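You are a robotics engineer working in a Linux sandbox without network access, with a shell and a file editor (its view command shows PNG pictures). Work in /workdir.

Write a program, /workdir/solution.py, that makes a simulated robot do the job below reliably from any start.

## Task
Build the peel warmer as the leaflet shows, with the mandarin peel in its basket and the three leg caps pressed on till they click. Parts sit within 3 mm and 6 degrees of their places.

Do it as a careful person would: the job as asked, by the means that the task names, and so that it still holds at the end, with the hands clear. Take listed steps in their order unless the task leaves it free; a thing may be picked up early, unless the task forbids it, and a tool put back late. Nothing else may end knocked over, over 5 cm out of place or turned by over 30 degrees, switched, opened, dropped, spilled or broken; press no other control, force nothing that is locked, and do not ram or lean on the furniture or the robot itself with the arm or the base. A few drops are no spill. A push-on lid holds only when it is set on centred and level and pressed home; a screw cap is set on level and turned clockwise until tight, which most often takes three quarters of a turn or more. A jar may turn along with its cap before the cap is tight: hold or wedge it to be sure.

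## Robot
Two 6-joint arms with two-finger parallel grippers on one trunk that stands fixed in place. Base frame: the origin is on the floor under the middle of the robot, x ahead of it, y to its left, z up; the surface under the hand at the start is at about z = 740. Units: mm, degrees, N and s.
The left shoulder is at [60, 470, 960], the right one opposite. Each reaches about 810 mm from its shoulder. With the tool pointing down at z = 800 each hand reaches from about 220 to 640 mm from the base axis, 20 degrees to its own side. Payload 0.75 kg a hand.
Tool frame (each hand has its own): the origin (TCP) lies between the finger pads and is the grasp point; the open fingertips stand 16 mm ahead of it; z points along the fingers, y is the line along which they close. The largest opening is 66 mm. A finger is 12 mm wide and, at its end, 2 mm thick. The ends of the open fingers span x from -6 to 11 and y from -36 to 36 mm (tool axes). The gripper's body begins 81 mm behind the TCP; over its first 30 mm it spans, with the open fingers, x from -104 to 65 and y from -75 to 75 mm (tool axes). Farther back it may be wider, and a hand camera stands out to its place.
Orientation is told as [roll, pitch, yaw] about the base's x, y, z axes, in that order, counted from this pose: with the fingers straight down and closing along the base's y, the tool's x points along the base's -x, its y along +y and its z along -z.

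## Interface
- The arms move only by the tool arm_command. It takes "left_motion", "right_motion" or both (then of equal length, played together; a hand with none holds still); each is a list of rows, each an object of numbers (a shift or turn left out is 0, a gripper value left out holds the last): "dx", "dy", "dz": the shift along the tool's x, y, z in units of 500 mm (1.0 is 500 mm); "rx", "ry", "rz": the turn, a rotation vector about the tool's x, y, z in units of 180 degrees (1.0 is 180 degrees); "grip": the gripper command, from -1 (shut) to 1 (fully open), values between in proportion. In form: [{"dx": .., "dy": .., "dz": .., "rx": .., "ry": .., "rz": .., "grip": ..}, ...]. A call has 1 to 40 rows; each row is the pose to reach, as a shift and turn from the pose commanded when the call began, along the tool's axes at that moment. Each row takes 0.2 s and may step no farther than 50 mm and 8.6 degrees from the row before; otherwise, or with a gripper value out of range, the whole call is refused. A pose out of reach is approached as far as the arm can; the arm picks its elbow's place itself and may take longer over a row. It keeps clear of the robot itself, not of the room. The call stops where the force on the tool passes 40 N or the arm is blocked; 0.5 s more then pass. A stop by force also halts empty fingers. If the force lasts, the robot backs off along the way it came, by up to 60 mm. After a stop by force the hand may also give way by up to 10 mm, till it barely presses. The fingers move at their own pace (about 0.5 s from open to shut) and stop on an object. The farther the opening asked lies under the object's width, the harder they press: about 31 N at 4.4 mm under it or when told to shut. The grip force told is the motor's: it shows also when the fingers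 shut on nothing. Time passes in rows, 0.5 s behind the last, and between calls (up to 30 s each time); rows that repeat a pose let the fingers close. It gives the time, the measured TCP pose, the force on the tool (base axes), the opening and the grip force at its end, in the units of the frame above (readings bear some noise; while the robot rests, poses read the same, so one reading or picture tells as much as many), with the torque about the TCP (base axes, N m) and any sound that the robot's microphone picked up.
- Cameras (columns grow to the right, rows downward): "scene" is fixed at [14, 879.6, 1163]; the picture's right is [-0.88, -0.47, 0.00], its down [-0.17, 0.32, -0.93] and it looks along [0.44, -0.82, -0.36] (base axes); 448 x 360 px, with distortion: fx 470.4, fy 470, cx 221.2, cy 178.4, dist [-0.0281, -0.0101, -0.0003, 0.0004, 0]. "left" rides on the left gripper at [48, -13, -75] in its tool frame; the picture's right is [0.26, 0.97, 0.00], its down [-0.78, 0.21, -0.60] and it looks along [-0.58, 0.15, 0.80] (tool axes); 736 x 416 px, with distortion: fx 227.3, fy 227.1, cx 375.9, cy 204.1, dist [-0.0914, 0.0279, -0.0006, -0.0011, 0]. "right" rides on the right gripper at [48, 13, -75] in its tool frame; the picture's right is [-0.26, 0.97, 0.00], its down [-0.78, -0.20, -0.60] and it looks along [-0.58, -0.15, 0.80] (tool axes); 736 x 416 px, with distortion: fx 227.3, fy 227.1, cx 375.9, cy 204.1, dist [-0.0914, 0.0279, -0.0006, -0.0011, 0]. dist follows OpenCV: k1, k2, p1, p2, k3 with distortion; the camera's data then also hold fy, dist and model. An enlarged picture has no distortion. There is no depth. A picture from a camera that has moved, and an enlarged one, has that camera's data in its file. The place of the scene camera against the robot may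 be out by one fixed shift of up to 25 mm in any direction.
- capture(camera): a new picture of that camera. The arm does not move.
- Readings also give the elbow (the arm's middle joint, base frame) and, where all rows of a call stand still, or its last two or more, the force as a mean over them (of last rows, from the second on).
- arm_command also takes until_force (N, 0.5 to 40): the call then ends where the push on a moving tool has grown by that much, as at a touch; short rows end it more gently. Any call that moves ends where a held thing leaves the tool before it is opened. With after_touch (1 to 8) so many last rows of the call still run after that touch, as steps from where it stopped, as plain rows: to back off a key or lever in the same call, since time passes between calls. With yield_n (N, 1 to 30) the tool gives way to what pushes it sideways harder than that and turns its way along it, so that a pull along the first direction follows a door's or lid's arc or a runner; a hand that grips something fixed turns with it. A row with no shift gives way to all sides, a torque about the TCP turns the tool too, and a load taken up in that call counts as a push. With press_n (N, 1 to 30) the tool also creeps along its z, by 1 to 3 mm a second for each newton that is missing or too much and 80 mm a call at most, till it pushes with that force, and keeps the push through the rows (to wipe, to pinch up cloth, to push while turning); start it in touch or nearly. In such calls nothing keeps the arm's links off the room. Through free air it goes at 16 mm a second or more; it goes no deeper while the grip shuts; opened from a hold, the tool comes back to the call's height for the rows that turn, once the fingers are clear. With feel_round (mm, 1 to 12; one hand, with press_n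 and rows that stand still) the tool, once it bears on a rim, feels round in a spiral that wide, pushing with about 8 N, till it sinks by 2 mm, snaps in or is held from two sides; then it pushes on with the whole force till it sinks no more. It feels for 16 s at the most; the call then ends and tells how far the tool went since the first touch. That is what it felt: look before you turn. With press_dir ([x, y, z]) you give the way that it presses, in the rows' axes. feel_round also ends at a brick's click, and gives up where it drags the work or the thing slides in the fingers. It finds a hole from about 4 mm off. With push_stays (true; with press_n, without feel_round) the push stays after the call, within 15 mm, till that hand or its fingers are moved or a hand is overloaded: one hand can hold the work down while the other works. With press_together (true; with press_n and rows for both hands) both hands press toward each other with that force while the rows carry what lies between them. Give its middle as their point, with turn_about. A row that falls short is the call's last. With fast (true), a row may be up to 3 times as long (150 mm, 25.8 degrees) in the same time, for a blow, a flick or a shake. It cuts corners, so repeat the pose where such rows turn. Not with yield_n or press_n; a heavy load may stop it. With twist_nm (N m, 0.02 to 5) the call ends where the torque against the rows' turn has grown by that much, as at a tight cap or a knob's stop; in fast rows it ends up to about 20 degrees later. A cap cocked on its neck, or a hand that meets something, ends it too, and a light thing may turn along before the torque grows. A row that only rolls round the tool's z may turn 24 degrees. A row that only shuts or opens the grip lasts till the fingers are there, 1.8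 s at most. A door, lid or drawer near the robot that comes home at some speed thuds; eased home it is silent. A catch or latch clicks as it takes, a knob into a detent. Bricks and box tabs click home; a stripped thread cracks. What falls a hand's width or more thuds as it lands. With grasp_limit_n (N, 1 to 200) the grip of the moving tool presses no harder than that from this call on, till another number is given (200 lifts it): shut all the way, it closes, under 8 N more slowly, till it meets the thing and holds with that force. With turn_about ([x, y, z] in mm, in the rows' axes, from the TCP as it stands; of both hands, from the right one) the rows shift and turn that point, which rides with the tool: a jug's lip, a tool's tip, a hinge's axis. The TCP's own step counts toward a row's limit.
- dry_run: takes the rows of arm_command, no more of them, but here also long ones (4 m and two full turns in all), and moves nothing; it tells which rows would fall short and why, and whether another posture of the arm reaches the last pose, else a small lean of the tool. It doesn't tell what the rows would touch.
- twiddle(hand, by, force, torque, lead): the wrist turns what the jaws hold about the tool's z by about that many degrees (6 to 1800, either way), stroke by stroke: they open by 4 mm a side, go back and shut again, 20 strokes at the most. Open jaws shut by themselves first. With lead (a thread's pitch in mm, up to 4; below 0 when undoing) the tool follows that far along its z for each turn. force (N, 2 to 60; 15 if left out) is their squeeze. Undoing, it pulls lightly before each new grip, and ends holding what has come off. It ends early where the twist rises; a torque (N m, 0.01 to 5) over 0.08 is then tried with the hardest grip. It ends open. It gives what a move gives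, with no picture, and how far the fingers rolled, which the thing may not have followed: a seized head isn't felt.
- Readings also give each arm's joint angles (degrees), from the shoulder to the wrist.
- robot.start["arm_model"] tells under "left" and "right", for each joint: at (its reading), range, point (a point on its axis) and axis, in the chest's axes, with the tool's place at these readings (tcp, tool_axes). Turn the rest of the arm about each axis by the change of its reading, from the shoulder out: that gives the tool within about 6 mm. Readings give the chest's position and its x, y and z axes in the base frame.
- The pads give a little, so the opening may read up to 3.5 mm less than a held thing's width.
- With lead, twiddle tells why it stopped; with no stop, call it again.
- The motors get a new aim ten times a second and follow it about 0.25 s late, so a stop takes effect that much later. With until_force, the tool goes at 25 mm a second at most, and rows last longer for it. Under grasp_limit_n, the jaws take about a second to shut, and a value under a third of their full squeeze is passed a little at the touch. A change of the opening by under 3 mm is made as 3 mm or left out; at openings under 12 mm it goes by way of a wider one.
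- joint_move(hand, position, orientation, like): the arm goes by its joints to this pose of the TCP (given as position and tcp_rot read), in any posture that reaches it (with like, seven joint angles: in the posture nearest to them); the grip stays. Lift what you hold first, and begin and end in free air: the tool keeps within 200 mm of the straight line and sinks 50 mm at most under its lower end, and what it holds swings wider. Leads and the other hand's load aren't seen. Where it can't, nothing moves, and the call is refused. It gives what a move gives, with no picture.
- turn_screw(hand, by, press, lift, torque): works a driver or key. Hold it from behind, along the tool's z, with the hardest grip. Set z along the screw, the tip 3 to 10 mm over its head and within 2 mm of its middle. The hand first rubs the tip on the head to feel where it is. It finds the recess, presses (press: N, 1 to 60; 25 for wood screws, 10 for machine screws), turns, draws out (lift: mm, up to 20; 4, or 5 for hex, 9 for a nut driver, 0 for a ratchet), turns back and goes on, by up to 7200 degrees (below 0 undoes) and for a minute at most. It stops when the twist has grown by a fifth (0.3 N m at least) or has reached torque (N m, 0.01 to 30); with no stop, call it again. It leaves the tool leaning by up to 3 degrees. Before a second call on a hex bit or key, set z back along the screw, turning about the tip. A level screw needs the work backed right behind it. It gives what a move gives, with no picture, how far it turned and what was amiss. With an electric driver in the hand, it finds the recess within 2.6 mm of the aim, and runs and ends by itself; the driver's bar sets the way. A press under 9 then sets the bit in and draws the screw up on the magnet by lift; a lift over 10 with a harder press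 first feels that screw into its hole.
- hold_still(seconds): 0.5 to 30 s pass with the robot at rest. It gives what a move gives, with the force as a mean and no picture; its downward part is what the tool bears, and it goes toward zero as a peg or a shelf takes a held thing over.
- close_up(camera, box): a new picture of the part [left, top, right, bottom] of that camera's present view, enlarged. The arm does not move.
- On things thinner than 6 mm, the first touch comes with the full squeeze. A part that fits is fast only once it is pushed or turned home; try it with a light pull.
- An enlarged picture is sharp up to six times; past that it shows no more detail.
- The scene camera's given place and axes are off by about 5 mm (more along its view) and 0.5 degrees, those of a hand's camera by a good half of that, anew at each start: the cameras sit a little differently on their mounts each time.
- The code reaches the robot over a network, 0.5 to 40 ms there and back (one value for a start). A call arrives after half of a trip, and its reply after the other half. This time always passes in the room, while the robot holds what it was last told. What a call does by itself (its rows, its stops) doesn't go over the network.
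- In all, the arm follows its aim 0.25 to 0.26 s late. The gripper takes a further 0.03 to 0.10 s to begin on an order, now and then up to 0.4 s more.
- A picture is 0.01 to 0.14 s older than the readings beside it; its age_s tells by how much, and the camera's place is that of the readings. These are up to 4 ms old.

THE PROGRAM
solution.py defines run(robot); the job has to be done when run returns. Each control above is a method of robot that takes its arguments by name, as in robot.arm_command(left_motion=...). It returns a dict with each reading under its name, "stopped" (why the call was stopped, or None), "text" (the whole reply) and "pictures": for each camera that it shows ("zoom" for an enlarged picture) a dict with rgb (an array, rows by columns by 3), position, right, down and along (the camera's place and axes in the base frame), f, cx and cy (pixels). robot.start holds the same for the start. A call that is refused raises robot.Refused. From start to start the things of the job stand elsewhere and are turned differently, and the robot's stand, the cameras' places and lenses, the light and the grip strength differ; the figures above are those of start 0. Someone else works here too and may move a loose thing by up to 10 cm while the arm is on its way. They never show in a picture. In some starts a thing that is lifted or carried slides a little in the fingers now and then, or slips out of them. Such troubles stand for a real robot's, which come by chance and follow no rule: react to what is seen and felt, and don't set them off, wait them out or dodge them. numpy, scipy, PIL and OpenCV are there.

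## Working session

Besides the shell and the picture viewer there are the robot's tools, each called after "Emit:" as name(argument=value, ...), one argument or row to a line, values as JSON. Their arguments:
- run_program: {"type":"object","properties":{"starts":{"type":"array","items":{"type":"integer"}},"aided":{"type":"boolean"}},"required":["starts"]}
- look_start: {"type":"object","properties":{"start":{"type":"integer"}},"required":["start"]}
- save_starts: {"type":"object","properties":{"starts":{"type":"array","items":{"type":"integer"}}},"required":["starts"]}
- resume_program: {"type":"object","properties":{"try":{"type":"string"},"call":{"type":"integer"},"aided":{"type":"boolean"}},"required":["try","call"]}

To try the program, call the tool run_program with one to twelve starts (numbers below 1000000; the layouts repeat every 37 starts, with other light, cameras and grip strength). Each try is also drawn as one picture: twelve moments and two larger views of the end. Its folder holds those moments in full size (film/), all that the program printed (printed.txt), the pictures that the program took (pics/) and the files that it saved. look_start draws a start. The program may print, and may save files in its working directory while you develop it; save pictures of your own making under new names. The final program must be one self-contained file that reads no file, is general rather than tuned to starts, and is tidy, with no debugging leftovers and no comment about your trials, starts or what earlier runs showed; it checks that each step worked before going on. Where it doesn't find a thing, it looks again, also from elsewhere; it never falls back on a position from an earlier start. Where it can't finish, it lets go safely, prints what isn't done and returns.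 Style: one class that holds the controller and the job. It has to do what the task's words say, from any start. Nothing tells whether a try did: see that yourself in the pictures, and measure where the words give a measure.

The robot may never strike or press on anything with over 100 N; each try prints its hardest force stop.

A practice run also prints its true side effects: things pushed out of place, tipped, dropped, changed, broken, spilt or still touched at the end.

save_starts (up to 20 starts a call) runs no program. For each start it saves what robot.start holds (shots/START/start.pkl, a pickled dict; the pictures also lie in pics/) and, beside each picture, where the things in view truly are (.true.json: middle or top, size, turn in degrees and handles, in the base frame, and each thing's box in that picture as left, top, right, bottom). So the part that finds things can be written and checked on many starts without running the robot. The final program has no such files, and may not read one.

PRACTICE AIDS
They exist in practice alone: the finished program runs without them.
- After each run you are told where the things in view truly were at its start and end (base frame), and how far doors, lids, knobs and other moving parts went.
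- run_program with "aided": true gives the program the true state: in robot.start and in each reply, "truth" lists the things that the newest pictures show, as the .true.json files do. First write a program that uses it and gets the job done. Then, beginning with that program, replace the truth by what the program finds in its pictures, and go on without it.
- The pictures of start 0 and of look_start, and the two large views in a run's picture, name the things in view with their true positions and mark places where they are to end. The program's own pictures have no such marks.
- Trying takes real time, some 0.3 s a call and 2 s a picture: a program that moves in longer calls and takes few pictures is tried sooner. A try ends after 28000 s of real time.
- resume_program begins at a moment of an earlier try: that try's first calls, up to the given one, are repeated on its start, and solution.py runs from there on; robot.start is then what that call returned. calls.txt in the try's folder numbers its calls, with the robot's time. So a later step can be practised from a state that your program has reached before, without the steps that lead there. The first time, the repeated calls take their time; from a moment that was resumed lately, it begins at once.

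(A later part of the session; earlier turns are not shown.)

```bash
cd /workdir; cat scratch/thaw.py tools/snap.py; echo ----; cat tools/summ.py | head -40; echo ----; cat src/d_kin.py; grep -ln "DEPTH_BIAS\|off_axis" scratch/*.py
```

```text
import base64,zlib,pickle
def thaw(robot):
    j=object.__new__(PeelWarmerJob); j.robot=robot; j.clicked=False; j.setbacks=(RuntimeError,); j.sightings=[]
    j.__dict__.update(pickle.loads(zlib.decompress(base64.b64decode(b'eJzs2Xu073ld3/chw02iIsZ6AS80dSlQpWlgJbSyso+jBsrAhKBGpQthmAtndG6emZGwlARvIHgCag7WCwRNiyY2VoMYYandU5koaC40tuaimADGYFyilEQEaumZ2ezFPmf2b+/f5fv5vD6Xx/OPPkydc8739728P5/v15c88NU//HFX3NeLLzzm/AOvPXfLHRfu+59uvuHGOy+cf9CdL7r9hjsunH/4l990y+0333DNtbfccMft1153w4W/feGxzzr4D89ee+v1F85eef6hd5y97a6br7/h3IXzn3rrXbfc/qLHP/e6287d8Phb7rr5zpuuPXfu2hddOP/xzz13w3W33XrHnefuuu7Oi3/H+Qfd919eOP+QW68/+E/+9oWrr/iOC1/ygOdfeNmFZ114zNUPuPrK77hw9hPPP+j6e4/k3j/yp2580oWXf+fB//bK8w948oVrrrnmaR+52H3/n6uvuPPC81/+JZ9+8JuuOXMfz3vxmSfc20f+1pkLF//X5x908023fv0dF85+wtlPuvdfO/vJR/+tR1780y+9/ilf+/DPuuPMg599/W+9b//cmc/7ib/73i/4wNmP/ulbbrvr1juP+dMPvPqBL73vz7/k7T/52se+8K+8fe+ZH/iuf/lDv/Ge/V9/wcf96Itvedf+fUfz6Keeec8bH/iaF7/vvXvf9vZfe/27H/4re8992l952Rv+zlv2fvAH7u2xdz/8t7/5Ed/2y8/Zv/BLV3zkTY949/5V1z/st175ht/du/HefvRZd19xYn+4d99xXnnDi2448SivPPPlf/bXnvv2vRvf+ezHv/l979n/vqe+7nm/efW79v/Ff/cPP3vv57/0zF2/9uSv+Ko/eO/eM77/m8/9vRf9yt7H3fycK8//5bfsveZdj/333/Wax939vMd90T3P/t+evvetj/v1/+f7fu9d+//XT73jVW/4Z7+7973vfuxdX/2Cv7reUT7w+Tdde9KleOiPvuJ9v3/bP9n7g/2PfPs9P/5H+9//b376q5/y+H+3f/CH7zx30y3H/OFPOvjDL/nQu6/9i29545/sPeh5D/v7d33Ph/c/862f/8tnXnnP3iM//Ev//dPf8Yi7f+YbP/Tof/76B5x5ymd+43W3PPLjz/ypL/r+v/HO//gLe5/34Yf8i9/8kZ/b+5Zn/va/+rkbf3b//H/4ss9499W/tP8Tb/+m3/8vfui39l/whie8+lP+2yvOfP6zr3/tbz75g3sPe+FX3fPgV92994Sf/ZN//3tf+ab9x1z14r/0Kdf/rY9eh2uPPcYHHxzjn3veG37qNx73uh/e//n/5uw1/+i9b9v/M//H1z396bf8yd5LPuUvPvffftwb977oBx7x0Cd99wf2bj/3n9//yc/8hwc//MoXXnxWVv+dh2f4o+5f9v++3IO/8yG33X7DrTfd+oILTznz55/+Ty72Ty8+3DfcfP2Fa84/8IW33Xb9iov0aRefyCd+7Ik8+6jjnsePf8mf/dBVt7/97Vf9nS/73qvu+9cefPu1577+husvfOf5h9xx8023337xf3z5+Qd8wwk/6rpH/NDt7/zg6/c/90ue9Isf+D/fuv+yW37yUT/xqj/Ze/9vf9WT7nnVG/e+/W0f+YLrXv6BvZ98yBPf/Oxf/emDH/WgF950/Z1n7/1J902AJ5x/0I23nbvuuOfi8IY7eAbf9tFn8c0f9W33/XV3XfwLz930grMXn/4HH8y/sx939tazD1v9t102h+4+OofOfs7qP/er3/rYc//p4gT6uq+75R/86bvPnXnUFXf83Kd8dAKd/byTnup/9p2f89cunur9x336v735xb/+nv3nfc0b/v6jjsyeJ55/0mMe9/vv3fvAF37C2Z+55Vf2//l/+dMvfsYr37L/0dlz5lPv/l9e+hUPfeL+l/7Y/3jXsz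7p3fuv+4pf/sTX/vRms+fsF550hP/VG//6l1/3OW/fv+dXX/BjN7zzPfv/+jXf9YIvvv1d+7ef/dBnfNmbn3rmmm/8u7/zjz/w3r0XfPb7b3/0G9+2///9u6d+4QNf9Jb9v/l5f+HVD/qfH3PmgU+754t//FE37L3jac952n++OB1f+b3fec9zLk7HL37Trbc+/Ju/fL0jfOLqc3/j//66Z7/+r9+99xM/uPe+L7zjHXvf9zU/8k2veuZrD/7cF62eNi9+7a989Vfe8879V/zkk1/0177l/ft3f+jsrf/o6/5w71s+Z/+L/tc7HnbmrV/z6v/w2B//1/vv+IHv+YO/9KN/uP/69/zejdff/A/2nv24O3/2xie/af8Vn/mE1z308f94/1vv+fM/8gU//G/2PuN7Pvfv3bT/R/t/+TWf8Ob/9xf/6d53v+51V//ROz/77v/pLa89922f/Lb9597+n+7+uU976/4vfPAd/+qDe7943x169qrVD9Bd3/JfP+SJX/2evXe+4qpP+/Sv+cO9H/zdT/um637jE8887g2/+/N/5t0f3v+sf/kpv/bd3/DHe++/5ks/9/se88GDv+9/OHXK7F/miVPm7DOfcnghzv7Va84+6/ir8DUXJ8aX3vaeqz71qrdcdc97XnnfxDj7nJef/dqXn33u6uP59Uf+6D1v/Z0P7v34t/3Y53/7Tb+398ff8NYrv+0pf7T3C1/75258wPPfv3/DV/7+I3/p6//j3t+45lsv/IXfedfB8dz4seN5wepb4mB4vHvvwIccbCee8Gt7B0PhrvNXXn/T7RfO/unzD77jumtvvvbcxX3K2Ud+yUOveOqzP/zbP/V/71146cW/7uJe6trn33xx8vzMvf+rl932pi9/xVUvO3Pwv3rwC85d3FMcM2Gf8QUPeMajr7zvubnqiqd/1keP9I//JkmSJEmSJEmSJEmSJEmSJEmSJEmSJEmSJEmSJEmSJEmSJEmSJEmSJEmSJEmSJEmSJEmSJEmSJEmSJEmSJEmSJEmSJEmSJEmSJEmSJEmSJEmSJEmSJEmSJEmSJEmSJEmSJEmSJEmSJEmSJEmSJJf0sPRxkGSrntaq/27Tv+e0v2/Tlvp9m/59JEmSJEmSZAselj6OTY/r8tLH25qHpY+Dc3hY+t+Xei79HJMkSZIkSe7qYUv9PZIkadzS+xaSJEmSJEdSkiRJbZTeF5IkSZIk2bOSJElqs/Q+kSRJkiTJnpUkSVKbpfeJJEmSJEmOoCRJktoovS8kSZIkSc7laa3730mSJEknld73kiRJkiTHUJIkSWqh9L6YJEmSJNNe3qb/vSRJkqT2Sr9nkCRJkiMqSZIkScqWfi8kSZLknEqSJEmSVLL0ey9JcllPa93/rrXS55WcwVWVnkuSJEmSJJUo/Z5Nzqyk7Us/v+RIbpp1TZIkSZLUQ+n3bXImJZUr/XyTPStJkqS+s7+TpJNLv3eTMyipXunnnexJSZIkSZJGLv3eTc6gpFzp559sUUmSJEmSZij9/k3OoKR2Ss8DMqkkSZIkSTOVfg8nZ1BSu6XnA1lCSZIkSZKUfz8nZ1BSP6XnBbmJkiRJkiRpden3dnIGJfVben6QkiRJkiRpu9Lv8+QMShqn9Dzh2EqSJEmSpOVLv++TIytp3NLzhX0qSZKkMbP/k6Q2S38HIEdW0jyl5w3bUpIkSXNkPyhJbZf+PkCOrKR5S88f1lGSJElzZn8oSX2U/m5AjqwkHZaeR9xNSZIk6Wj2jZLUR+nvCeTIStKq0vOJxytJkiSdlP2kJPVV+jsDObKStGnpuTWLkiRJ0ibZZ0pSn6W/P5AjK0m7lp5jvStJkiTt0iz7z1F+hyRdXvq7BDmykrR06bnWqpIkSaV69Jn0ERzf4XGxjEvtU9O/o9TvbuU4Jem00t8ryJGVpNKl55y5KklS/x2us+nvmWRLLrV/Tf+OUr+7teOUpFWlv2OQIytJtUvPPfNTkqR2O239TX/PJFtyqX1t+neU+t2tHackrSr9fYMcWUlKl56D5qQkSbnWXY/T3zHJFl1qv5v+HaV+d2vHKUmrSn/3IEdWklrLXJQkafw2XZ/T3zHJllx6/5v+PaV+f2vHKUmnlf4eQo6oJLWe+SdJ0nhtum6nv2OSLVlqf5z+XUv/7laPV5JWlf5OTI6oJLVaej6yLyVJfbXpnE9/xyRbstR+Kv27lv69rR63JK0q/V5NjqgktVp6PrIPW33fHsXD0sdRe/9jnySVr7V5T/Zk7/urWr+31eOWpFWl35PIEZWkVmvlvYVZ3QfsUfsx6fR6+45JtmSt7wW9/85Wj1+SVpX+TkyOqCS1WivvLSS5rfZl0up6/Z5JtmDt7wa9/r5Wr5MkrSr9nZgcUUlqtVbeW0hyW+3PpNX1+j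2TbMna3w96+R3p63La75KkVaW/E5MjKkmt1tr7C0luqv2ZtLrev2uSLZj+nrDpc9na8aSujyStKj3PyRGVpFZr7f2FJDfV/kxaXe/fNckWTH9PaNX0dTnt+kjSqtLzkxxRSWq11t5fSHJT7c+k0+vteybZkunvCa2avi6nXR9JWlV6fpIjKkmt1tr7C0luqv2ZdHq9fc8kWzL9PaE109dj3esjSatKz1FyRCWp1Vp9jyHJdbUvk06v1++aZEumvyu0Yvo6rHtdJGlV6TlKjqgktVqr7zEkua72ZdLp9fpdk2zJ9HeFtOnzv+l1kaRVpecpOaKS1Gqtv8+Q5Gnal0mn1/v3TbIl098XUqbP+6bXQ5JWlZ6n5IhKGqfR5kDr7zMkeZqjzGOpZJs+J+nnmmzZ9PeF2qbP97bXQ5JWlZ6r5IhK6r9R50Ev7zUkucre57BUo02fk/RzTfZg+jtDLdPnedvrIEmrSs9VckQl9dvoc6GX9xryJEd7j+dm9jp/pZqZj2R+/enN9Pnd9TpI0qrS85UcUUn9Nvpc6O39hjzqrs9h+vi5jL3OX6lm5iLZzjrUuunzudT5l6RVpecsOaKS+m30udDrew7ndunnMf17uJu9zl+pZuYi2d561Jrp87f0eZekVaXnLTmikvpt9LnQ+/sO57L0ep3+fdzOXuevVDPzkGx3XUqbPl+lzrckrSo9d8kRldRvo8+FUd57OIel1+v07+N29jp/pZqZh2Q/61Qt0+el9PmVpFWl5y85opL6b9S5MNr7D8e01nqd/p3czl7nr1Qz85Bsx9R3ifTvrn0+JWlV6e/E5IhK6r9R58Ho70Mcw1rrdfp3cjt7n8NSjcxDsj3ta5bRei9p3dLfh8mRlTROo82B2d6P2Ke11uv07+R2jjKPpZKZhyRH1Xovad3S34fJkZU0XqM8975zsCdLr9fp38fttC+TTs88JDmq1ntJ65b+PkyOrCS1mu8c7MnS63X693E77cuk0zMPSY6q9V7SuqW/D5MjK0mt5jsHe3TpdTr9e7ib9mXS6ZmLJEfVei9p3dLfh8mRlaRW852DPbvUOp3+HdxN+zLp9MxFkqNqvZe0bunvw+TISlKr+c7BkfR9b07ty6TTMx9Jjqr1XtK6pb8PkyMrSa3mOwfJ3rUvkzbP//2D5Cha7yWtW/r7MDmyktRqvnOQ7F37Mmnz/N8/SI6i9V7SuqW/D5MjK0mt5jvHdq573nxfIus/l/Zl0ulZl0iOovVe0rqlvw+TIytJreZ7x3rWWi/Sv5PsWfsyaf2sQyRH0Xovad3S34fJkZWkVvO942RT60b6d5M9al8mrZ/1h+QoWu8lnVb6uzA5g5LUar53nGx6/Uj/frIn7cuk9bPukBxF672k00q/15MzKEmt5nvH8a4710uvH+nzQPakfZm0ftYdkqNovZd0WunvwuQMSlKr+d5xqen1YpXp80L2oH2ZtH7WG5KjaL2XdFrp93lyBiWp1XzvuNT0erHK9Hkhe9C+TFo/6w3JUbTeSzqt9Ps8OYOS1Fq+d1zqpvO89jqSPj9kD9qXSetnvSE5itZ7SaeV/i5MzqAktZrvHQem14l1TZ8nsmXty5bNvnnsrDMkR9F6Ium00u/x5AxKUmv53nGpm87zTef+UutJ+jyRLWtftlnp/bH9dTbrDMlRtE5IOq30vpWcQUlqLd87LnXdOb7rOrDrepI+T2TL2pcdX3ofbN/dZtYZkqNoPZC0qvS+lJxJSWot3zsu9bT5XWpd2PTPpc9TK9fF+eJxzr4vS+93W1eXZm6SHEVzX9Kq0vtPciYlqbV87zjwtLlda31Y979Pn69a57+06d/NMs62L0vvb3tVB5mPJEfVOiDpsPS+k5xJSWqt0753rDvf0u83pd6PDkuvH7Oc77Tp88JlHH1fln5ORnXWzEOSo2ruSzosvc8kZ1KSWmup+ZZ+v1n6PWlV6XUkfX5Kv4e2Zvp8cTt73Zel73deMWXmH8lRNe8lHZbeX5K0DkvKteu8Sr/XlHpPOq3S83+U851eT5cyfR65mb3st9L3Nddz9Mw9kqM6+3yX9LHS+0mSyytJm7br3Em/3yz9nrRuted7+vws9b7Zu+nzy5NtZb+Uvk+5rKNmzpEc1VnnuqSPld4/kmxPSfO21BxJv+cs9Z60abvO3VHOa3odq236fPN4U/ue9P3IOo6W+UZyVGeb55LuX3rfSDKvJB221FxJv+csZa1WzeXezmt6PUubPv+81NQ+KH0fsq6jZK6RHNVZ5rik1aX3iyTrKUmntdS8Sb/nLGWtVs3rXs5nen1rzfT14IG190fp+45t2GvmGclRHXVuS1q/9P6Q5PJK0qYtPYfS7zlLmyr9u5d6r5zN9PXggbX3Ten7jm3Ya+YZyVEddW5L2r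z0PpHkPO9Xktqp1HxKv+eUcqlOm+vp37nU++Tspq/P7NbeT6XvN7Zlb5ljJEd1tHktafvS+0OS479XSWqnUnMp/X5Ty11bNc/Tv2up90heavp6zWrt/VT6PmOb9pL5RXJUR5nTknYvvS8kOe77lKR8teZS+v2mtpd32py+/P9/+vhLvUfywPR1mt3a+6n0/cY+bDVzjOSo9jqXJZUrvR8k2f/7k6T2Kj2P0u81rGt6/evF9HWa3dr7qfT9xj5sNXOM5Kj2OpcllSu9HyTZ//uTpPYqNYfS7zOsa3rd68309ZrdWqXvM/Zpa5ljJEe1t3ksqXzpfSDJft+bJLVX6TmUfp9hXdPrXm+mr9es1i59n7FPW8scIzmqvc1jSeVL7wNJ9vveJKm9Ss2f9HsMM6bXvd5MX69ZrVX6/uIYtpI5RnJUe5nDkuqX3geStE5L2r2l5k36vYVZ0+td76av32yWLn0/cSxbyfwiOaq9zGFJ9UvvA0lapyUt16bzJf2ewrZMr3e9m75+s1m69P3EMU1nfpEc1dbnr6Rc6f0fSeu0pOXadL6k31PYlun1rnfT1282S5W+jzi26VqbX+YqyaVsff5KypXe/5G0Tksql+8K3MT0ete76es3m6VK30ecw1StzC/zleTStjp3JeVL7/tIWqcllc/3BK5jer3r3fT1m82lS98/nNPapeeX+UqylK3MWUntlt73kbReSyqX7wlcx/R617vp6zebS5e+fzintUvNL/OVZGlbmbOS2i297yNpvZZULt8TuI7p9a5309dvNpcuff9wTmtXe36ZryRr2cqcldRu6X0fSeu1pHL5nsB1TK93vZu+frO5dOn7h3Nbq1rzy1xli7ayD3B/lzE9XyW1X3q/R9J6Lalcu76ncQ7T613vpq/fbC5V+r4ha1ZrfpmrrGn6+XU/t2F6vkpqv/Q6QNJ6LfVUb8+n9zBuYnrd69X0dZvNXUvfL9vuB9PHwTLWqvT8MldZ0vRz6v5u2/R8ldRP6flP0not9VBvz6f3Lm5iet3r1fR1m81dS98vpfZ96ePnbpbO/GKPpp9L+4c+TM1VSf2VnvskrduSls/7Fjcxvd71Zvp6zequpe+bUvu/9PFyN7fN3OKIpp9H+4m+XHquShq39Lwnad2WtHzes7iJ6fWuN9PXa1Z3LX3fpPaH6ePlyW6bucURTD9/rZq+Lr249FyVNG7puU7Sui1p+bxPcRvT614vpq/TrG5b+n5pZX+46s+nf8/sbpu5xR5NP2+9Weo8p++D0veTJF1eep6TtG5LWr7R33dYxvS617rp6zO725a+b1rdH6Z/B69YJPOLS1pqXUw/Z71b+vym77ul71dJurz0HCdp3Za0fKO937Cu6fWvVdPXZXa3LX3f9LZPTP+u2dw184tLuPQ6Oeo6nZ4XpY8nfR8udT0kaVXpOU6O4LZZtyUt3SjvNcyYXk9bM309eMVOpe+fVvefl5f+HbO6a+YYtzF934+6PqfPx6jnddPzLUmrSs9XcgQlqZV6f59hG6bX1VZMXwde6qal759e9qHp45/dXTPHuI7p+3y29Th9vkY/z6XmqaRxS89XcgQlqZV6f59hW6bX17Tp88/jXXf/lb5/etuPpo9/NpfKHOM6pu/3Wdff9Hkc9fyXnquSxis9V8kRlKRW6vU9hm2aXl9Tps87T3bd/Vj6PmrFdUsf52wulXnGk0zf59bfS02f31GuQ+m5Kmm80nOVHEFJaqVe32PYtuu+J6fX411Nn2euZ/o+ad3Dtt2vpo9/FpfOXONxpu9z6+7x1j6/o12X2vNVUv+l1ztyBCWplXp9j2Ffrntfpdfn00yfR27npvuy9H3WipuWPt7RXTpzjseZvs/dlyebvg69Xp/a81VS/6XnKjmCktRKvb7HcA7T63X693MZN92Xpe+7tLuWPv5RLZW5x6Om73Pr8Xqmr0dv1yc1XyX1W3qukiMoSa3U63sM53a293bu5qb7svQ+sRW3LX3co1oq85BHTd/n7sfNdH3Ws/ZclTRO6TlL9qwktVLv7zMkeZqb7svS+8TW3Lb0cY9mqaz/PM70/e5+XE/XZz19n5G0bek5S/asJLVS7+8zJHma2+7L0vvFVty09PGOaums/zzO1P2e/t296bqcbHq+Suq39P6P7FlJaq1R3m9I8nI33Zel94mtennp45nN0ln/eZK17/f07+1N1+Nk0/NVUr+l939kz0pSa432nkOSh266L0vvE1t13dLHOaqls/5zHUvf5+nf17uuw/Gm56ukfkvv/8ielaTWGv29h+S87rovS+8be9uXpn/PaNbK+s9dXPq+T/+eXnX+j7eVOSupv9L7QLJnJam1Rn/vITmvu+7L0vvG1D502783/ftGs1b2AdzFXe/z9PH3aqm5k/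5dtc+TJK0qvQ8ke1aSWmvU9x2S3HY/lt4v1t6Hpo+Lx1ury//d9HPLPlzqPk//jl5ddf5cj0ttZc5K6q/0PpDsWUlqrVHfd0hy3f1Yen+Y3nemj5OXWrtVx5F+ftm2S93v6d/Ru5efR9fjUlubt5L6Kb0fJHtWklpr1PcdkjmX3j8tfRyrSu8Ta+8708fH463d0s8d5zA117mersuBrc1bSf2U3g+SPStJrTXq+w7Jcqb3U6d9r9l1P5b+PaX2m+nj4nrWbt3nijzq0nOby+q6HNjavJXUT+n9INmzktRa6fedWd/HyJLu+hyl90ut7MfSx7nr70kfFzczlXWX27jr/Z4+/tF1fQ5sde5Kar/0vpDsWUlqrdrvO6Xma/r9iqxpej/Tu5uWPt51f0f6eLibqayr3Eb7trZ1fQ5sde5Kar/0vpDsWUlqrdLvO+m5O9p7HOc0/fyM5ralj5tjms66yW20L2vTpeZS+nfUOh+StKr0/pDsWUlqrVLvO+l5u63p9zTy3tLPwehuW/q4OabprIfcxKXu+/TvGFXX51Jbn7+S2i29PyR7VpJaa6n3nfR8TZt+v+MYpu/jWdy19PFzDFvJusZt3PX+Tx//qC41n9K/o9b5kKRVpfeJZM9KUqtt+76Tnqu9mX4PZFum78dZ3bX08bNvW8t6xW1c6nlI/45RdV0O7G0eS2qv9L6R7FFJaq1t33fS87R30++DzJq+/2Z3qdK/g33aWtYpbuNSz0P6d4ym63Kpvc1jSe2V3jeSPSpJrbXp+056jo5m+r2QdUzfZ7zUpUr/DvZlq1mfuI1LPRfp3zGarsel9jqXJbVTev9I9qgktda67z3p+Tm66fdDljF9X/F4ly79e9i2rWdd4jYu9Xykf8couh7H2/t8lpQvvY8ke1SSWuu095703JzN9HsilzV9P/F4S5X+XWzLXrIecRuXek7Sv2MUXY/jHWVOS8qV3k+SPSpJrXXae096bs5m+j2Ry5i+j3iypUv/PrZhL1mPuI1LPy/p39O7rsPxjjKnJeVK7yfJHpWk1lr13pOel7Obfl/kbqbvH55srdK/kxl7yzrEXbT/aUPn/3hHm9eS6pfeV5I9KkmtlZ6LPN70+yJ3M33/cDeXKv07WNdesw5xF5d+jtK/pzed95MddW5Lqld6f0n2qCS1Vnou8mTT743czPT9wmXctPTxMmvvWX+4i6Weq/Tv6kXn+2RHn9+SypfeZ5I9KkmtlZ6LPNn0eyM3M32/cBkvL308bNNRsv5wCZd+vtK/p3Wd7/WcZY5LWr70PpPsWUlqrfRc5Mmm3xu5nun7hGQ9R2vV70zPVfbl0s9Z+ve0rvO8nrPNc0nLld5vkj0rSa2Vnotcz/T7I082fX+QLO+oWXe4hKWeu/Tvak3ndzNnneuSdi+97yR7VpJaKz0XuZ7p90ceb/q+IFnOWbLucElLPY/p35XW+dxOc17StqX3oWTPSlJrpeci1zP9/sjjTd8XJJd3tqw7LGGp5zP9u5zHPjXvJW1aej9K9qwktVp6PvJk0++NPN70fUFyd2fPusMS1np+07+zt/OW/n2tnVdJWlV6f0r2rCS1Wno+cj3T74+81PT9QHJzdWnWG5a01nOd/p2tn5/ez1Op8yxJq0rvV8melaTWS89Jnmz6/ZGXmr4f2IelS/++1tXJWW9YUvulS3U+6mp9kLRt6f0r2bOS1HrpOcnjTb8/8njT9wXbspXS5yGtNsu6wxqm58Ksvz/9u9NaLyRtW3rdIntWklotPR+5nun3SF5q+n5gXXstfd5cj7az3rCm6blR+n5P/w7P7/FaRyRtWnqOkz0rSa2Wno9cz/T7Iy81fT+wrqOXPr+znvd01hsmTM+V0U1f39a0vkjatPQcJ3tWklotPR95sun3Rh5v+r5gXXVpzucYWXeYND3XRzF9HVvXOiRp09JznexZSWqt9FzkeqbfG3my6fuDdZVGyrrDFkzP9V5NX7detJ5L2rT0fCd7VpJaKz0XuZ7p90aebPr+YF2lkbLusCXT870X09epN63nkjYtPefJnpWk1krPRa5n+r2RJ5u+P1hXaaSsO2zR9Jxv1fR16VXruaRNS897smclqbXSc5HrmX5v5Mmm7w/WVRop6w5bNj3v06bP/yhazyVtWnr+kz0rSa2Vnos82fT7Ijczfb+wrtIIWX/Yk+m5b//Xp9ZxSeuWnv/kCEpSa6XnIk82/b7IzUzfL6yrNELWH/Zseh2w3+tD67ikdUuvB+QISlJrpeciTzb9vsjtTN83rKvUc62vP60dD/swvS7Y37Wl9VvSuqXXB3IEJam1Vr2Ppefl7KbfE7mb6fuHdZV6rrV1yDrJEtrPza31W9K6pd8ryBGUpNZa9Z6Wnpezm35P5DKm7yPWUeq51t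Yh6yVraB83l9ZvSeuWfq8gR1CSWuu097X03JzN9Pshy5i+r1hHqcdaWZesm6yp/dwcjr5uj/q7pGTp9wlyBCWptdZ9X0vPz1lMvyeyjOn7imWVei69Llk3mXDb+8x+r09HW7/tX6Rypd8ryJGUpFba9H0sPT9HNf1eyDqm7zOWUeq51Ppk3WTPum/7cpR13D5HKl/6vYIcSUlqpW3fy9JzdBTT74PMmr7/uIzSCNVan6yfJGvb+zqe3uf0fv6kdUo/R+SISlIrHc6lUu8TPNn0+yDbMH0fcjelnqu9Plk/Sda2t/U7va+xX9KMpZ8PckQlqZUO51Kp9woeb/o9kG17+X1y2v2Tvp9nV+q5WuuV9ZNk2tbX8fR+Jq2ULH3/kyMqSa10OJdKv1fwwPR7H8c2fX/PqtRzpdcr6yjJVmxtfU/vX3pTKln6/iZHVJJa6XAupd8vRjf9vse5TN/vsyiNUKn1y3pKsjU3Xd9L7QPS+5dRlXYpff+SIypJrXQ4l9LvGaOZfr8j7y39HIyuNFJLr2fWV5Ktue36vtT+IL1vmVVpndL3KTmiktRKh3OplfeN3k2/15EnmX4+RlMaoaXXNesryVbddX1P7ztYRs1d+v4jR1aSWulwLrX6/tG66fc4chvTz80oSiO01Dq36vmw3pJsxaXW9/T+g3XUHKXvM3JkJamVDudSL+8jrZg+X+SSpp+nXpRGbtf1zrpLslWXXu/T+xG2ocYofR+RIytJrXQ4l9LvJbu+p5QyfR7IhOnnLq00U7uug6ueH+sxudx6vOr/ve76veufn811Sx8n21R9lb5fyJGVpFY6nEvp97td3ws3NX3cZI+m90/2Y1K5lnqe0s81Se7qpqWPl32oNkvfF+TISlIrHc6l9HdVkv2Z3k/Zj0nLtdTzlH6uSXJXty193Oxb1S19vckZlKRWOpxL6e+oJMd1qf1TqX9H0u7PT/r9iiRP87DL/99Llf59HFOVKX1dyRmUpFY6nEvp76Mkuav2ZdL2bfvcpN+r2LeXt+2cXnqeWx+0SenniHOq3UpfP3IGJamVLp9P6e+XJLmt9mVSvUq/J3k+JbVe+rsSeZxar/R1ImdQklopPQ97ddvvr7v+9+v++aX++3X/nlJ/btffV+u4lvp3Nr3/at/fu/7fJVr7v3vYl0mb5/1Ikg5Kv4+Qm6hLS18PcgYlqZXS85Ak00o6Pc+hJB2U3reQSzpb6fNNzqQktVZ6LpJkSkmn5zmUpIPS+xaypKOXPr/kTEqSsm07l5ea962tQ+njIRNKOj3PoSQdlN63kElHKX0eyZmUJEmSpNbzXiRJB6W/I5Et2lvp80XOpCRJkiS1mvchSToo/f2I7NHWSp8PckYlSZLUdvZvmjnvQ5JmL/3diBzJdOnfT86oJEmS2s7+TTPmfUiSDkp/NyJnsFbp30nOqCRJktrO/k0z5j1I0uylvxeRXL707yFnVJIkSW1n/6aZSr0Hpd/LelFS+dLPOcnl18H0cZMzK0mS+i+9n2DGVkqfB47hYaP8O6MrqVzp55vk8uti+vjImZUkSf2X3k8w46pK/zur/vfp88G+PWyUf2d0JS1f+rkmWW6dTB8PObOSJKnf0vsIktzVw0b5d2ZR0nKln2eSJEdWkiT1V3r/QJJLedgo/84sSlqu9PNMkuTISpKk/krvH0hyKQ9LHwc3U9LupZ9jkiRnUJIk9Vd6/0CSS3lYr3//rEravvTzS5LkTEqSpP5K7x9IcikP6/Xvn1VJm5d+bkmSnFFJktRf6f0DSS7lYaX+3lJ//+xK2rz0c0uS5IxKkqT+Su8fSLJ1D0sfx6hKWr/080qS5MxKkqT+Su8fSHIpD1vq71nq7+PJSjq99HNKkiQlSVKPpfcPJLmUh2375y4v/XtmUdLq0s8nSZL8mJIkqb/S+weS3NXDtv1z2/55LqOk+5d+LkmS5P2VSpS+rz1HkkYvPfdIclcPq/XnuKyS7l/6uSRJkvdXc5S+z7iMknRYeh6R5LYelj4Ov2MZJeWfQ5IkuVqNWfq+YttK6r/0HCFH9PLSxzOqh9X6c639jtGUZi79/JEkydNV2Wpfj/T9xLGV1E7peUCO4Gmlj280L2/bP5/+Ha0eT/o8SDOVfu5IkuT6ar1avy7p+4g8TknlSj/f5AieVvr42KaXlz6etNJMpZ83kiS5ubOWPu9LXZf0cZJLKmn90s8r2bOnlT6+0T2s1H9f+/5JH09aaYbSzxlJktze0Uqfz1rXJ31cZFJJ+eeQ7NF1Sx/n6F7eaf9d+ni3Pf6l/7307971uZJ6LP18kSTJ3e2l9HlKe1j6OMgelGYo/ZyRPXpa6eObzdNKH9+6x13r30v/7m2vo9Rj6eeKJEkuZ7r07yc5n9IIpZ8jsifXLX2cbNtV1f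p3079/1+dL6qH080SSJJe3VOnfRZLbKvVQ+jkhe3Ld0sfJtl1V+rjSSiOUfo5IkmQ5ty193CSZUmqh9HNA9uBhp83x9HGyDy8vfTytKPVc+vkhSZLlXVX6uEiyV6Uape9zkiSlXks/NyRJkiQ5mtKSpe9nkiSl3ko/LyRJkiQ5q9Impe9XkiSlXko/JyRJkiTJ45WOK31fkiQptV76+SBJkiRJbqfmLn3/kSQptVr6uSBJkiRJllFzlL7PSJI8qtRC6eeAJEmSJJlRY5W+n0iSPKqULH3/kyRJkiTbVH2Wvm9IkjyqVLP0/U6SJEmS7Fu1Xfr+IEnyqFKN0vc5SZIkSXJM1Vbp+4EkyaNKJUvf3yRJkiTJOVWm9HUnSfKoUonS9zVJkiRJksepsqWvL0mSR5WWKH0fkyRJkiS5jVq29PUkSfKo0i6l71+SJEmSJEuo7UpfN5IkjyptU/q+JUmSJEmyplqv9HUiSfI4pZNK358kSZIkSbakji99XUiSXEfp3tL3IUmSJEmSPTl76fNPkuQuauzS9xdJkiRJkiM5W+nzTZLkkmqM0vcRSZIkSZIzOHrp80uSZEnVR+n7hCRJkiRJfsxRSp9HkiRrqjZK3wckSZIkSXJ9ey193kiSTKq6pa83SZIkSZLc3V5KnyeSJFtQZUpfV5IkSZIkWd5WS58XkiRbUruVvn4kSZIkSbId06V/P0mSLanNSl8vkiRJkiTZj7VL/16SJFtSJ5e+PiRJkiRJchxLl/59JEm2qA5KXweSJEmSJDmPS5f+PSRJtuispc87SZIkSZLkobuWPn6SJFt29NLnlyRJkiRJcl03LX28JEm27G< truncated 58012 characters >0Aotqzdk5YBWDB/F4sjpUP9teT9n9g6vk/rCYTwvvByzntUfUPhXqgQoofgyvcg1xN9g+FnH2h5RDi8R8KO7Xw4tHn2KczUKEfZPTCQRf+gcYbOFeCwRVq/BioMgxydds/VAr2hZzT3luDrRzk3luc+uX3EP3yIzgXct1CDa29b+mgePj4RtNoMjrfld6Ze7QTbeBOluCBtRY2BD9+uVJht4kBrCjYc0Gwgpy8NuXRFf6wKzVYxM2zp31/+55r51NtGg/qIYsu39enu0n75sbrV6U+WKPODtX53ffI9PNrRxq9u0RHL0rbv6t8Id/jeuqse+YFOaKiQ271vZebCDHoZVUeVsIOKNFIbci1WrKf9+u+6y+7ZGyRSOAm+8c7yUVVCide+xUVGSK3h92GdgfJ6H/P5JpWY8JdjK7Vt1ZyBToS/JZjyfsyGV2omZ/2wJxGRhGc/WlNxB1fa6BfVD8tO41cnPXx04UQ4Y10aFYu23fS3ojgeKXGz3En8WPB5Sp9PwfID5ocGaZgQDiPyrkzeD9p2ELGohNo41Mbguf26LiGvzMAze7aElkbB4LrfvjQlz3pGTZvZ4Newm9O6Ny0MWnLx+gjy/IxfOdDSfsZUWNR4DobFJHuYLV6gS3BJ2mgqKXqDui92E7Z5ScNCZ5TvNx31x1H9Pj/NXfu4VB1bQN3HooaZxnjNBjnGMoxcyuKUlJKoaNTUVEoJRFKpKickkpSUiJCVMxSRJIkh14VSnhIJ0UovL569p7aj7636/reP779T9f1c7dn7d+eufde6157L/K2fdrO2NtaPjKvd1Tl5gbMRUudvuYXHMDe1vKReaYoYsZslimyNWl2sDE1wfnKonqfOhMdhGIPBSydPhfnfRvDzVLDP7PyNO1MlKrn4dzSjmtctFgDntQGWspHs+O/CQp2+PQZQw/5zYZpU+aw47MjYlKGzEHh7ezl7md1EPHO4dfzIQFE/xgn+sc40T/Gif4xTvSPcaJ/jBP9Y5zoH+NE/xgn+sc40T/Gif4xTvSPcaJ/PJ7gn3jn9ev3nw7W6o2Pok0MYbTlwovxNzT8YrXEM8l8TioDyjqGlQS2MnDuqVqXeHG7ElyzDjlySc4Q54WJO2NWS9czeTpjFR4x2Be9JIN1A8iNhsLW6g3eWMmODyq+sMDKiIE0/NZKdNSz939T1IJHkNsQBUq+VckdVMJ5qsvF92m6xmjk5htPMelXTIzfjhPWVdtuiOLLdrW/bVVE+P55NskP8+ihx58/6n/jYeD80rH845RAZWQamTOtqNMA52UpEpXbVd6wCp5supg90xjn/3rRlB7loAjjuTsK26IMce7F7bxXpU4XeA5SXgbN1sO5/aPq6KuVBrC54kL3yzFlnP968cUuxlrQGHdyoaG/OMgZZeeR0jnxi3zO/PQv5vvIEJ3+sKp3KRnnWZfsC9ZLc8EH2oEzB5zFcX5jEWMoj3SNuYv7VUILg32z4H2p4h1dixPVnX8suOAIO/6jE+2LBI2Mzt5brEa5wt7/TlOz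ipnzxNGV8uxtM2O5cD5v5YnyOl1JtIDkXepPQkyMo/0eWrnp4sjs0OWB8gIOhPEMYT2SfzMZ9X7ZWhbTMx3n96/XO/rwcqM7FotDDNTEcX5BWCQmcUoVy6tkVrm4jiTOu6+tdHg1hwNCv+wb9r/Fjr+xOaZ29PB0UL0RabaEWxjnjQ6iCaeniQOpTnhEbg83zon+f2z6//CPcaJ/jBP9Y5zoH+NE/xgn+sc40T/Gif4xTvSPcaJ/jBP9Y5zoH+NE//jxEvzjPgn+Mf7rTSPbvzRPS7+SMRWcxu5/USJha2rpQwM57ATnLglYodhRzTSSwPmnjJfxDpf4If3ILv79UlSch8of3nKgsYC5+eVYt/xPN6dWRkK1xm4kdCLbOrnHkR1vWTVo1jAijj6LSJRJ5rP3z+VKeT42IINK2wafPrQSwPnL7KqmwkQ5dF63hsRorMD9y/Tu5KndQ0Xud0Lfnr7Dhx+v68GRkJAPEsh5SUwN+skbr8KiL6F/CaAuz/X+Z+tlcF45pmodtK6OlVpV7uMUL4dzpO2gs1yOD7I57855fJKK8yexIStIe8Vh4MQtXmNN9vky9A185ZItA92LOjR3REzB+Y9/sZttbJsNOUZHHh4KVoSEu52mcz2xNa1mw1DLhpll3jJATR2qiVOQwblxxradS2ZPh6yv+kZmnoo4XzzQ0e5w/hbzatuRlOvjNJwrVNtfXXxaCF1+3i46P44dn6hfffBYPQVZrWtdJVbC3n+l5d5hd3tFtCnorEIhBxnnLO5gv9oxGhp3UrN7l/aAiXFTtbtb/S8poqPfHDt3PsLWBp343K9lI4cFqOhOqkdRcSgF5/KVL+9Xu5FReJVRAbeZIs5vfq6qzi5uYPX2ZB5dOkrDeVKWg0A5hyD0HeA2l7jNjq/eUnx3OoMCd3ze1iivoOJ8SeV2SXG6InS4tMzcWE3GOdE/1lkh+sc40T/Gif4xTvSPcaJ/jBP9Y5zoH+NE/xgn+sc/l+Af40T/GCf6xzjRP8aJ/jFO9D/pyAe2TXTy9sUEvmpJooLlZrtqzhV/558JPhK4n/WQJQGvbbSa5+2XwHn8MuUKsyF+yDquMHB/JxXn6ephi+fLFDJfuVlXHhiXw3n+OfLHKbkktKvSo1jgJjt+d+w23mlzJdCTztz2zFH2/p+mnRhoXk5FF6uSuEqSBXCua/RAXnJMDtXsjWj5SLnHxLimv9feFS1UdMHlFXWdIAlhvLtKf2OTsSSqvS6npc0lgfNks82Zu0ynoK0td97x6lBxHh+7tfFwXB2LPG+nZP5XOZyLRmUZc3vwQbt3vX7JMDs+7YPW7Itl4lD7qcTHbpckzq0v2PbbT6WCl5F61+YXU3D+R3UpYifhdKzanGmHvjCtuEHQQ28Oqi4+tPIEyxjsWEp3AvM4Icx7T51p0VT4si6836l4HrIvzHf7kEqCu6msbkNJQ0gSD1Lt2MoEh6sWAm4xQiCdXBc7M3geKgvQX8x7moK0lnk29ZUKw3ah23nLCwASHLsrYpizUPZihiq9UAwOHkhx6fBVQiYni4JJnPNA/NNZ1gNTSRAsLbEVuqOLxDRcaPYUcwTarVM8b0gBVZNj/eEic+hseenB2aMGnptlVvIzpCFnxrkHusLmaH+Bj5UrXRNOpDueu5hFgduPqtSi0rThrf3ae2g1TFx0kvos6FQY6Z4/1j9DGVYhD82sZoAu6WaDjnOysK91y7kTDXNQ9lLLcaEluoj/SlQZTJMH7Q4+J70dAM6tt8bfPpNBZ6rUumMeyENztH/YXz0MVBwjK5nQZgx6XVWCbYcUgFzi25DqQUbD76W05t9noiruTQzt+Yowm3PL+YI2AxhIQxkUZX1Yo0BaFcRNA+eoYFtPdzO0/kWgmOWjT8x+s4tBNYgGX48YURU4Z8FI0TKZV236KMLZ8jxlnxKstBfg2nFqgHUuqryhs9wUZPa8rvI0UYbQa1LiOb26iKndmZ8cMgtdSwx7VzykDF7SO5bavDOGXo3NwraqQjC/QFFMoFAFOD3/KrLImIUS43OrvcS04Xl9mdEqXzpISU/7uPiROFw+8tFDU8kQlRQ6FUSN02HPablZDuUqEOqiQhP4Sw+ejNeJLQ5WBX4deZc6ij4yc1iQzF86A/VYzfebPq4KGcF3n1IP6gJdUr9sTEUejR+79eTxPjUY3L5wboYQBamk3VE+Q9UBsWc6enFjatClr3D4FE0crS0KT5odqIXUlS4eX7lPHT75ql4+E6QKrmHV9asezQDzrZR+qTF1MHWele04l468ymrTpT35YWVhrN2zIA1I7V6p1EeVADXjd/ZVdAW0dZw39/SoBqwJt53HeWKQ+XZVCk0hUh7CrALJ64M0YQFjl09EmRjKTncJ8aKSUfKxD96Ko5pg63k4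L0JOEoQCuioPzmxlVfuYhcgc0AXPtfXVPnoUlO1wZ1vrcirY18zb6h5sAM81w1YLl+UwG6LSq7vGaahmRqicgLcxvGg8FlzZKA39GWPDmZlUmO+BHl9ZOwdaL9xLsS9XQI8Shu9ps3pZVbYifqPcAA9e5/Xe2kyChwNqecE3OH/5kf+vdSnsBz75ww7wx3Upi4UPb42Ov2fWpOftj1zfYXbUtP+ekcQq5vnMJ5uCKnbDuPemBKnXVaWzquN6+ibinm9vP3tv93bWbvseZ78IV/Ry3fDtFRKrWAIPmQblu7cztfQ8LvROxKnX8jgq+/7X6lITh2vTf6bzT97W+D+For+LUt9LUdiqcYso30tRYr880/BTKWpD9PcnIH6UogR+lKJ48FKU26aOTe3RfL5+G7a5+satiVP9qTbF+53+h+oUD/6UA+c/PfyYa0Zch14D/hn53dpvBoKJ8dgDfgwQzCC1yOS9Z9Y6P6A1nyr7zYAtO/7X9hDnIP7mNWQ/xU9+POzXbv2uusGDVTfk/1jSb9/l9R9Gy38v989kYdufSv7w29HyP5NNPM7fj5YDPlrO9ztpHByiFdolZq0i4HXy88uvvON4oyxz10as5hQC04HozpRcQfz/BX0baJBpGmfmc7QpR1SJ4PyYQEPav3SymCquTwOlfvqcoWSnT2/1x1gxA2MM90/seI6KYlHeDYKIj1ciyXCpEM5Ph38WgTwRtNTdfNGFZey3K04/ur9U200MLe0/O7hV5zbeTpv8G53fSKJoKlN6/vDGUfxkq4TMLjE4I4Queh3aHTcd68VwcBS8Hg9kFXMgQcMUbc9T7FnvDlLLOh7QKliOrk6zMl3Ys8/NXLhklWK/MWU/ixhyyYjifJOm2IHFJVPBV6c/zf6NEM7XDlvS+cJFwMNOoWe1PCfOf2z//LKJmEvlDA2pQv21/NDiCLa3UxB/slGXBu2GR+cIjyriPDvIYdBPWBzKlje4Gz9nPy0wcsXd7lnGHeaXt8rtSePqOPfhdzfZMCqKbGK99YfE2LP4uqzjG25VKqLeGQkrSO40nLsf0zcoLVVFNj06e2KSxXFuHnAlzGVMHdnYbSTHZdTj/l9cHpE31FFDojwG5j472H7CIp+/Sj9JQ4UskcGmY+xZ/vU1HwZ5aBLIZpMf54FU9tMCXztUh66MPGMlVD34tO4be42kkLj9xb1dIuB29Fj6jYVqOBe4WzjH1UkRCi3lb2TV0HC+U883K2a/KuxI1XN8fJk9q/7Hhj/q/PfGgIz+/ECJ1UqwbkjSZPtNrHfMgIApy7pvLpCDm9atC0o+yuL83qVI+hV1YWgSi3h62VwJ52mOcZfb3UuZU3dyDV8ZV8a5pvetAzesyUhx9a6cLm92/EW+gAVPkmURV8rnuPspcjj/HNwYkK6mhPoF7n/ckCyM82U3DnfljCmjpEV7ore41zIxfrQ9skL6oBLitpa8z5WLjUoxwCyOv7LrgxwySZy6b3yuLM6nOAVYHBcQQRqDymI8wko4f3hxpyXUNLEoSxTqpo4q47xlzlWf9IfToDdrqVjeKXZ8m3pwlEUvFc4kho6SFOVxnlaW4F79hQZ7SHNqDQNEcD55/mHA5PmHAZPnHwZMnn8YMHn+YcDk+WciuU6afxgwef5hwOT5hwGT5x8GTJ5/GDB5/mHA5Pln4jxOmn8YMHn+YcDk+YfxZ73F6XQyebSTnTyCL2QqTd3czIxd31S2LIeGKCePxkvyK4KcabBT1dGPzCfpUzmWHO5ntpXxuL1zUUdt0xreLp43yuTwHThl+00OHtrd1lj2QglqfcRQTyAPiFmtepyeo4b4rmwJO6zDhbRbzCI1V06Bju4topbNynCQ9Nwl4h4FVZ7TzzSQIsO118oxHNemIJuxGAnJGlXY1XRfaDWvKHi7yze8C5BE/PFrDGJSVJDK1HU79vSLg3tB8+Hjt+nQIfvXHmfHiR8p83PTqTYpEA9ofztNi44C/IMyY6micMAv0qSkhgJa/skrtkuJg8za3Sdyw1WQQaZsamuxLJjELPG4uFcIVJRir0lH0qH/3WqukCfyoMdjddhOVRnZLSGR5aKlkE1kej55oSLcVQ04FZRLB+8YUmj5fR50nvbe/dxEb07IsYEldY2CFEpT7A5docFIidEMhoEyiPZt+ObhOcSSnendtyODjuxXhT+4c1UFEln03SdFFCHaPeRfb4JlIbO/Nmi5kiqkus09lrqFjl5s2N84M6KVyX1khs7rZDXoO9RYwbVXHijppvPfbJBHTnTXV37CGlAoO1s63OolK6LSvpHMTYe8suw43kOa0NXwUP6LCRUlzpAaaolSQFOch+cnjGkB5yINc42tKrB78Rb95gVDzA2D84ZV/GfC0H31qCQvRZS5fMAyM2EGrLGq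bHzmrwNMBhTlxXNDsB0vyrqqjKLi+7SVdHWhwXB0K88LcfAQ0np/j0qDglfCh7b06YJ9vt0hPQEaCpiWobJ3LT/+pQxyt5FYIiMP2y1cSZzX2V9iSds3rLQREhqvWNQQdwwbymTAi/re99ntnMgkZGdqzTspPF5315PNUX6ioLosQKUhhAePX/7uZvzaW6JIVPFCiUXhZ2bG827WkRYdSLbwb/skzQeqWZqn9ygLIxE5vbuVqtpguzvVs9/3DTPB9qj+V4oYNIUn8PmlqMNf/kNGwhO9RNkgqX43XgEU2ztsLU+mg+L7TeekV4hBW3TPs9dRLSz7pWuO1ITRoPT01VMFpVORa2hGEV+vEMCW/ec+vpODpuAUiSe6qcxaNJxj4y6G8g2sVBc2SQHNMbtcc91UuC5sGhlpPg1MuafnpJUIQ4rh01PetmJo86nXw+tOtLL8Tl/xGrTmhePSZ/N2W5Ch+YNIzvEz/Ag9fv369Ma+P53FqPF/XmH8R/w/7//vFvk6WRfthl8pOy7F2Yu+tseT8Hd2XIR30fKo0D/rLf6y6vRL7u+rTr/i/oNVp3/XeD/NRHuXjKDfNj75uoL+QyGv/5+N32KhFB3aFvLbxneefSrkKvLfarybv/a/AYXFDAk=')))); j.read(robot.start); return j
# snap.py run index out : embeds the i-th snapshot of a run for a resumed development try
import sys,base64,zlib
exec(open('/workdir/tools/lg.py').read())
d=[d for d in L(sys.argv[1]) if 'snap' in d][int(sys.argv[2])]
open(sys.argv[3],'w').write(f'''
import base64,zlib,pickle
def thaw(robot):
    j=object.__new__(PeelWarmerJob); j.robot=robot; j.clicked=False; j.setbacks=(RuntimeError,); j.sightings=[]
    j.__dict__.update(pickle.loads(zlib.decompress(base64.b64decode({base64.b64encode(zlib.compress(d['snap']))!r})))); j.read(robot.start); return j
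''')
----
import json,pickle,collections
import numpy as np
for s in range(37):
    T={}
    seen=set()
    for c in ['scene','left','right']:
        for t in json.load(open(f'shots/{s}/pics/000_{c}.true.json'))['things']:
            k=(t['name'],tuple(t['centre']))
            if k in seen: continue
            seen.add(k); T.setdefault(t['name'],[]).append(t)
    d=pickle.load(open(f'shots/{s}/start.pkl','rb'))
    print('start',s,'L',d['left_position'],'R',d['right_position'],'scene',d['pictures']['scene']['position'], d['chest position'])
    print('   ','; '.join(f"{n.split()[-1]} "+' '.join(f"({t['centre'][0]:.0f},{t['centre'][1]:.0f},{t['centre'][2]:.0f}|{t['yaw']:.0f})" for t in v) for n,v in sorted(T.items())))
----


# ---- The arms

HANDS = ("left", "right")
CAMERA_PLACES = {"left": (48.25, -12.8, -74.6), "right": (48.25, 12.8, -74.6)}
PAD = 11.0  # how far ahead of the TCP the pads hold a part
PLATFORM_EDGE = (140, 0, -125)  # from the shoulder
TOOL_DOWN = np.diag([-1.0, 1.0, -1.0])
JOINT_LOW = np.radians([-150, -60, 8, -168, 8, -168])
JOINT_HIGH = np.radians([150, 78, 150, 168, 120, 168])
STIFFNESS = 1000 * np.degrees([3.0, 4.5, 4.0, 2.0, 2.0, 2.0])  # N mm a radian
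# How far the tool may miss when a joint turns back through its play, backward and forward.
REVERSAL_ERROR = np.array([[0.4, 1.6, 1.3, 0.25, 0.25, 0.0], [0.4, 0.0, 1.3, 0.25, 0.25, 0.0]])
# An arm's trim holds its joints' offsets and sags and its camera's shift and turn.
TRIM_SPREAD = np.r_[[3.0] * 6, 0.1, 0.15, 0.4, 0.4, [3.5] * 3, [0.4] * 3]
SIGHTING_SPREAD = np.r_[[0.3] * 3, np.radians([0.12] * 3)]


def leaning(azimuth, lean):
    """Tool axes with the fingers leaning toward an azimuth, the camera behind them."""
    return about_z(azimuth) @ about_y(-np.radians(lean)) @ TOOL_DOWN


def bearing(arm, point):
    return np.degrees(np.arctan2(point[1] - arm.shoulder[1], point[0] - arm.shoulder[0]))


def chain(arm, q):
    """The tool's pose at some joint angles, with each joint's axis and a point on it."""
    waist = turn(EZ * q[0])
    upper, fore = waist @ about_y(q[1]), waist @ about_y(q[1] + q[2])
    rolled = fore @ turn(EZ * q[3])
    hand = rolled @ about_y(q[4]) @ turn(EZ * q[5])
    elbow = arm.shoulder + arm.links[0] * upper[:, 2]
    wrist = elbow + arm.links[1] * fore[:, 2]
    axes = np.array([EZ, waist[:, 1], waist[:, 1], fore[:, 2], rolled[:, 1], hand[:, 2]])
    points = np.array([arm.shoulder, arm.shoulder, elbow, wrist, wrist, wrist])
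    return pose(wrist + arm.links[2] * hand[:, 2], hand), axes, points


def forward(arm, q):
    return chain(arm, q)[0]


def jacobian(arm, q, point):
    """The twist of the hand about a point, for each joint's turn."""
    _, axes, points = chain(arm, q)
    return np.vstack([np.cross(axes, point - points).T, axes.T])


def solve_joints(arm, frame):
    """Joint angles for a tool pose, with the elbow up and the wrist bent down."""
    upper, fore, tool = arm.links
    x, y, z = frame[:3, 3] - tool * frame[:3, 2] - arm.shoulder
    bend = np.arccos(np.clip((x * x + y * y + z * z - upper ** 2 - fore ** 2) / (2 * upper * fore), -1, 1))
    waist = np.arctan2(y, x)
    shoulder = np.arctan2(np.hypot(x, y), z) - np.arctan2(fore * np.sin(bend), upper + fore * np.cos(bend))
    rest = (turn(EZ * waist) @ about_y(shoulder + bend)).T @ frame[:3, :3]
    return np.array([waist, shoulder, bend, np.arctan2(rest[1, 2], rest[0, 2]),
                     np.arccos(np.clip(rest[2, 2], -1, 1)), np.arctan2(rest[2, 1], -rest[2, 0])])


def weight_torques(arm, q):
    """About how hard (N m) the links' weight turns each joint."""
    tool, axes, points = chain(arm, q)
    centres = np.array([(points[1] + points[2]) / 2, (points[2] + points[3]) / 2, tool[:3, 3] - 110 * tool[:3, 2]])
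    carried = np.array([[1, 1, 1], [0, 1, 1], [0, 0, 1], [0, 0, 1]])
    levers = carried @ centres - carried.sum(axis=1)[:, None] * points[1:5]
    return np.r_[0, 0.009 * (axes[1:5, 1] * levers[:, 0] - axes[1:5, 0] * levers[:, 1]), 0]


def joint_errors(arm, q, trim):
    """How far the links stand from the motors' readings: an offset, and a sag under their weight."""
    return np.radians(trim[:6] + np.r_[0, trim[6:10], 0] * weight_torques(arm, q))


def lag(arm, q):
    """How far friction and weight keep the aims from the joints, going backward and going forward."""
    load = weight_torques(arm, q)[1]
    return np.radians([[-0.07, -0.19 - 0.21 * load, -0.95, -0.16, -0.2, -0.17],
                       [0.07, 0.05 - 0.05 * load, -0.05, 0.16, 0.2, 0.17]])


def camera_mount(arm, trim):
    return arm.mount @ pose(trim[10:13], turn(np.radians(trim[13:16])))


def camera_at(arm, q, trim):
    return forward(arm, q + joint_errors(arm, q, trim)) @ camera_mount(arm, trim)


def tool_at(arm, q):
    """Where the fingers truly are at these readings."""
    return camera_at(arm, q, arm.trim) @ inverse(arm.eye)


def joints_for(arm, tool):
    """The readings at which the fingers truly have this pose."""
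    links = solve_joints(arm, tool @ arm.eye @ inverse(camera_mount(arm, arm.trim)))
    return links - joint_errors(arm, links - np.radians(arm.trim[:6]), arm.trim)


def strain(q):
    """How awkward a posture is; infinite past the joints' ends. An elbow that swings out behind may meet a wall."""
    if (q < JOINT_LOW).any() or (q > JOINT_HIGH).any():
        return np.inf
    _, _, elbow, roll, pitch, spin = np.abs(np.degrees(q))
    swing = -np.sin(q[1]) * abs(np.sin(q[0]))
    return (max(0, 45 - elbow) / 12) ** 2 + (max(0, 30 - pitch) / 8) ** 2 + (max(0, elbow - 125) / 12) ** 2 \
        + (roll / 90) ** 2 + (max(0, spin - 120) / 25) ** 2 + (max(0, pitch - 105) / 8) ** 2 \
        + (max(0, swing - 0.22) / 0.025) ** 2


def novelty(q, others):
    """How much a posture differs from the most like of some others."""
    return min(np.linalg.norm(np.degrees(q - other) * [2, 2, 1, 1, 1, 0.4]) for other in others) / 10


def fine_step(arm, tool, point, slack=1.0):
    """The joints' step toward a tool pose, judged at a point of the tool. A joint that would have to turn back
    through its play stays still if the others can make up for it. Slack is how little the height matters."""
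    now = tool_at(arm, arm.q)
    weights = np.array([1, 1, 1 / slack, 55, 55, 55])
    error = weights * np.r_[apply(tool, point) - apply(now, point), twist_to(now, tool)[3:]]
    rows = weights[:, None] * jacobian(arm, arm.q, apply(now, point))
    best = (np.inf, None)
    for free in product((True, False), repeat=5):
        free, step = np.array(free + (True,)), np.zeros(6)
        step[free] = np.linalg.lstsq(rows[:, free], error, rcond=1e-3)[0]
        cost = ((rows @ step - error) ** 2).sum() + (np.where(step < 0, *REVERSAL_ERROR)[step * arm.way < 0] ** 2).sum()
        best = min(best, (cost, step), key=lambda option: option[0])
    return best[1]


def grasp(kind, lean, side, azimuth, lying=False):
    """The tool's pose in a part's frame: across the part, or on its wall at one side."""
    radius, height = PARTS[kind].hold
    if lying and kind != "leg" and not radius:
        height = min(height, 0.4 * SHAPES[kind].height)
    return pose(rotation=about_z(azimuth)) @ pose([0, side * radius, height], leaning(0, lean)) @ pose(-PAD * EZ)


def backed(tool, distance):
    return tool @ pose(-distance * EZ)
scratch/e1.py
scratch/e2.py
scratch/f.py
scratch/final.py
scratch/solution_048.py
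scratch/solution_053.py
scratch/x8.py
```

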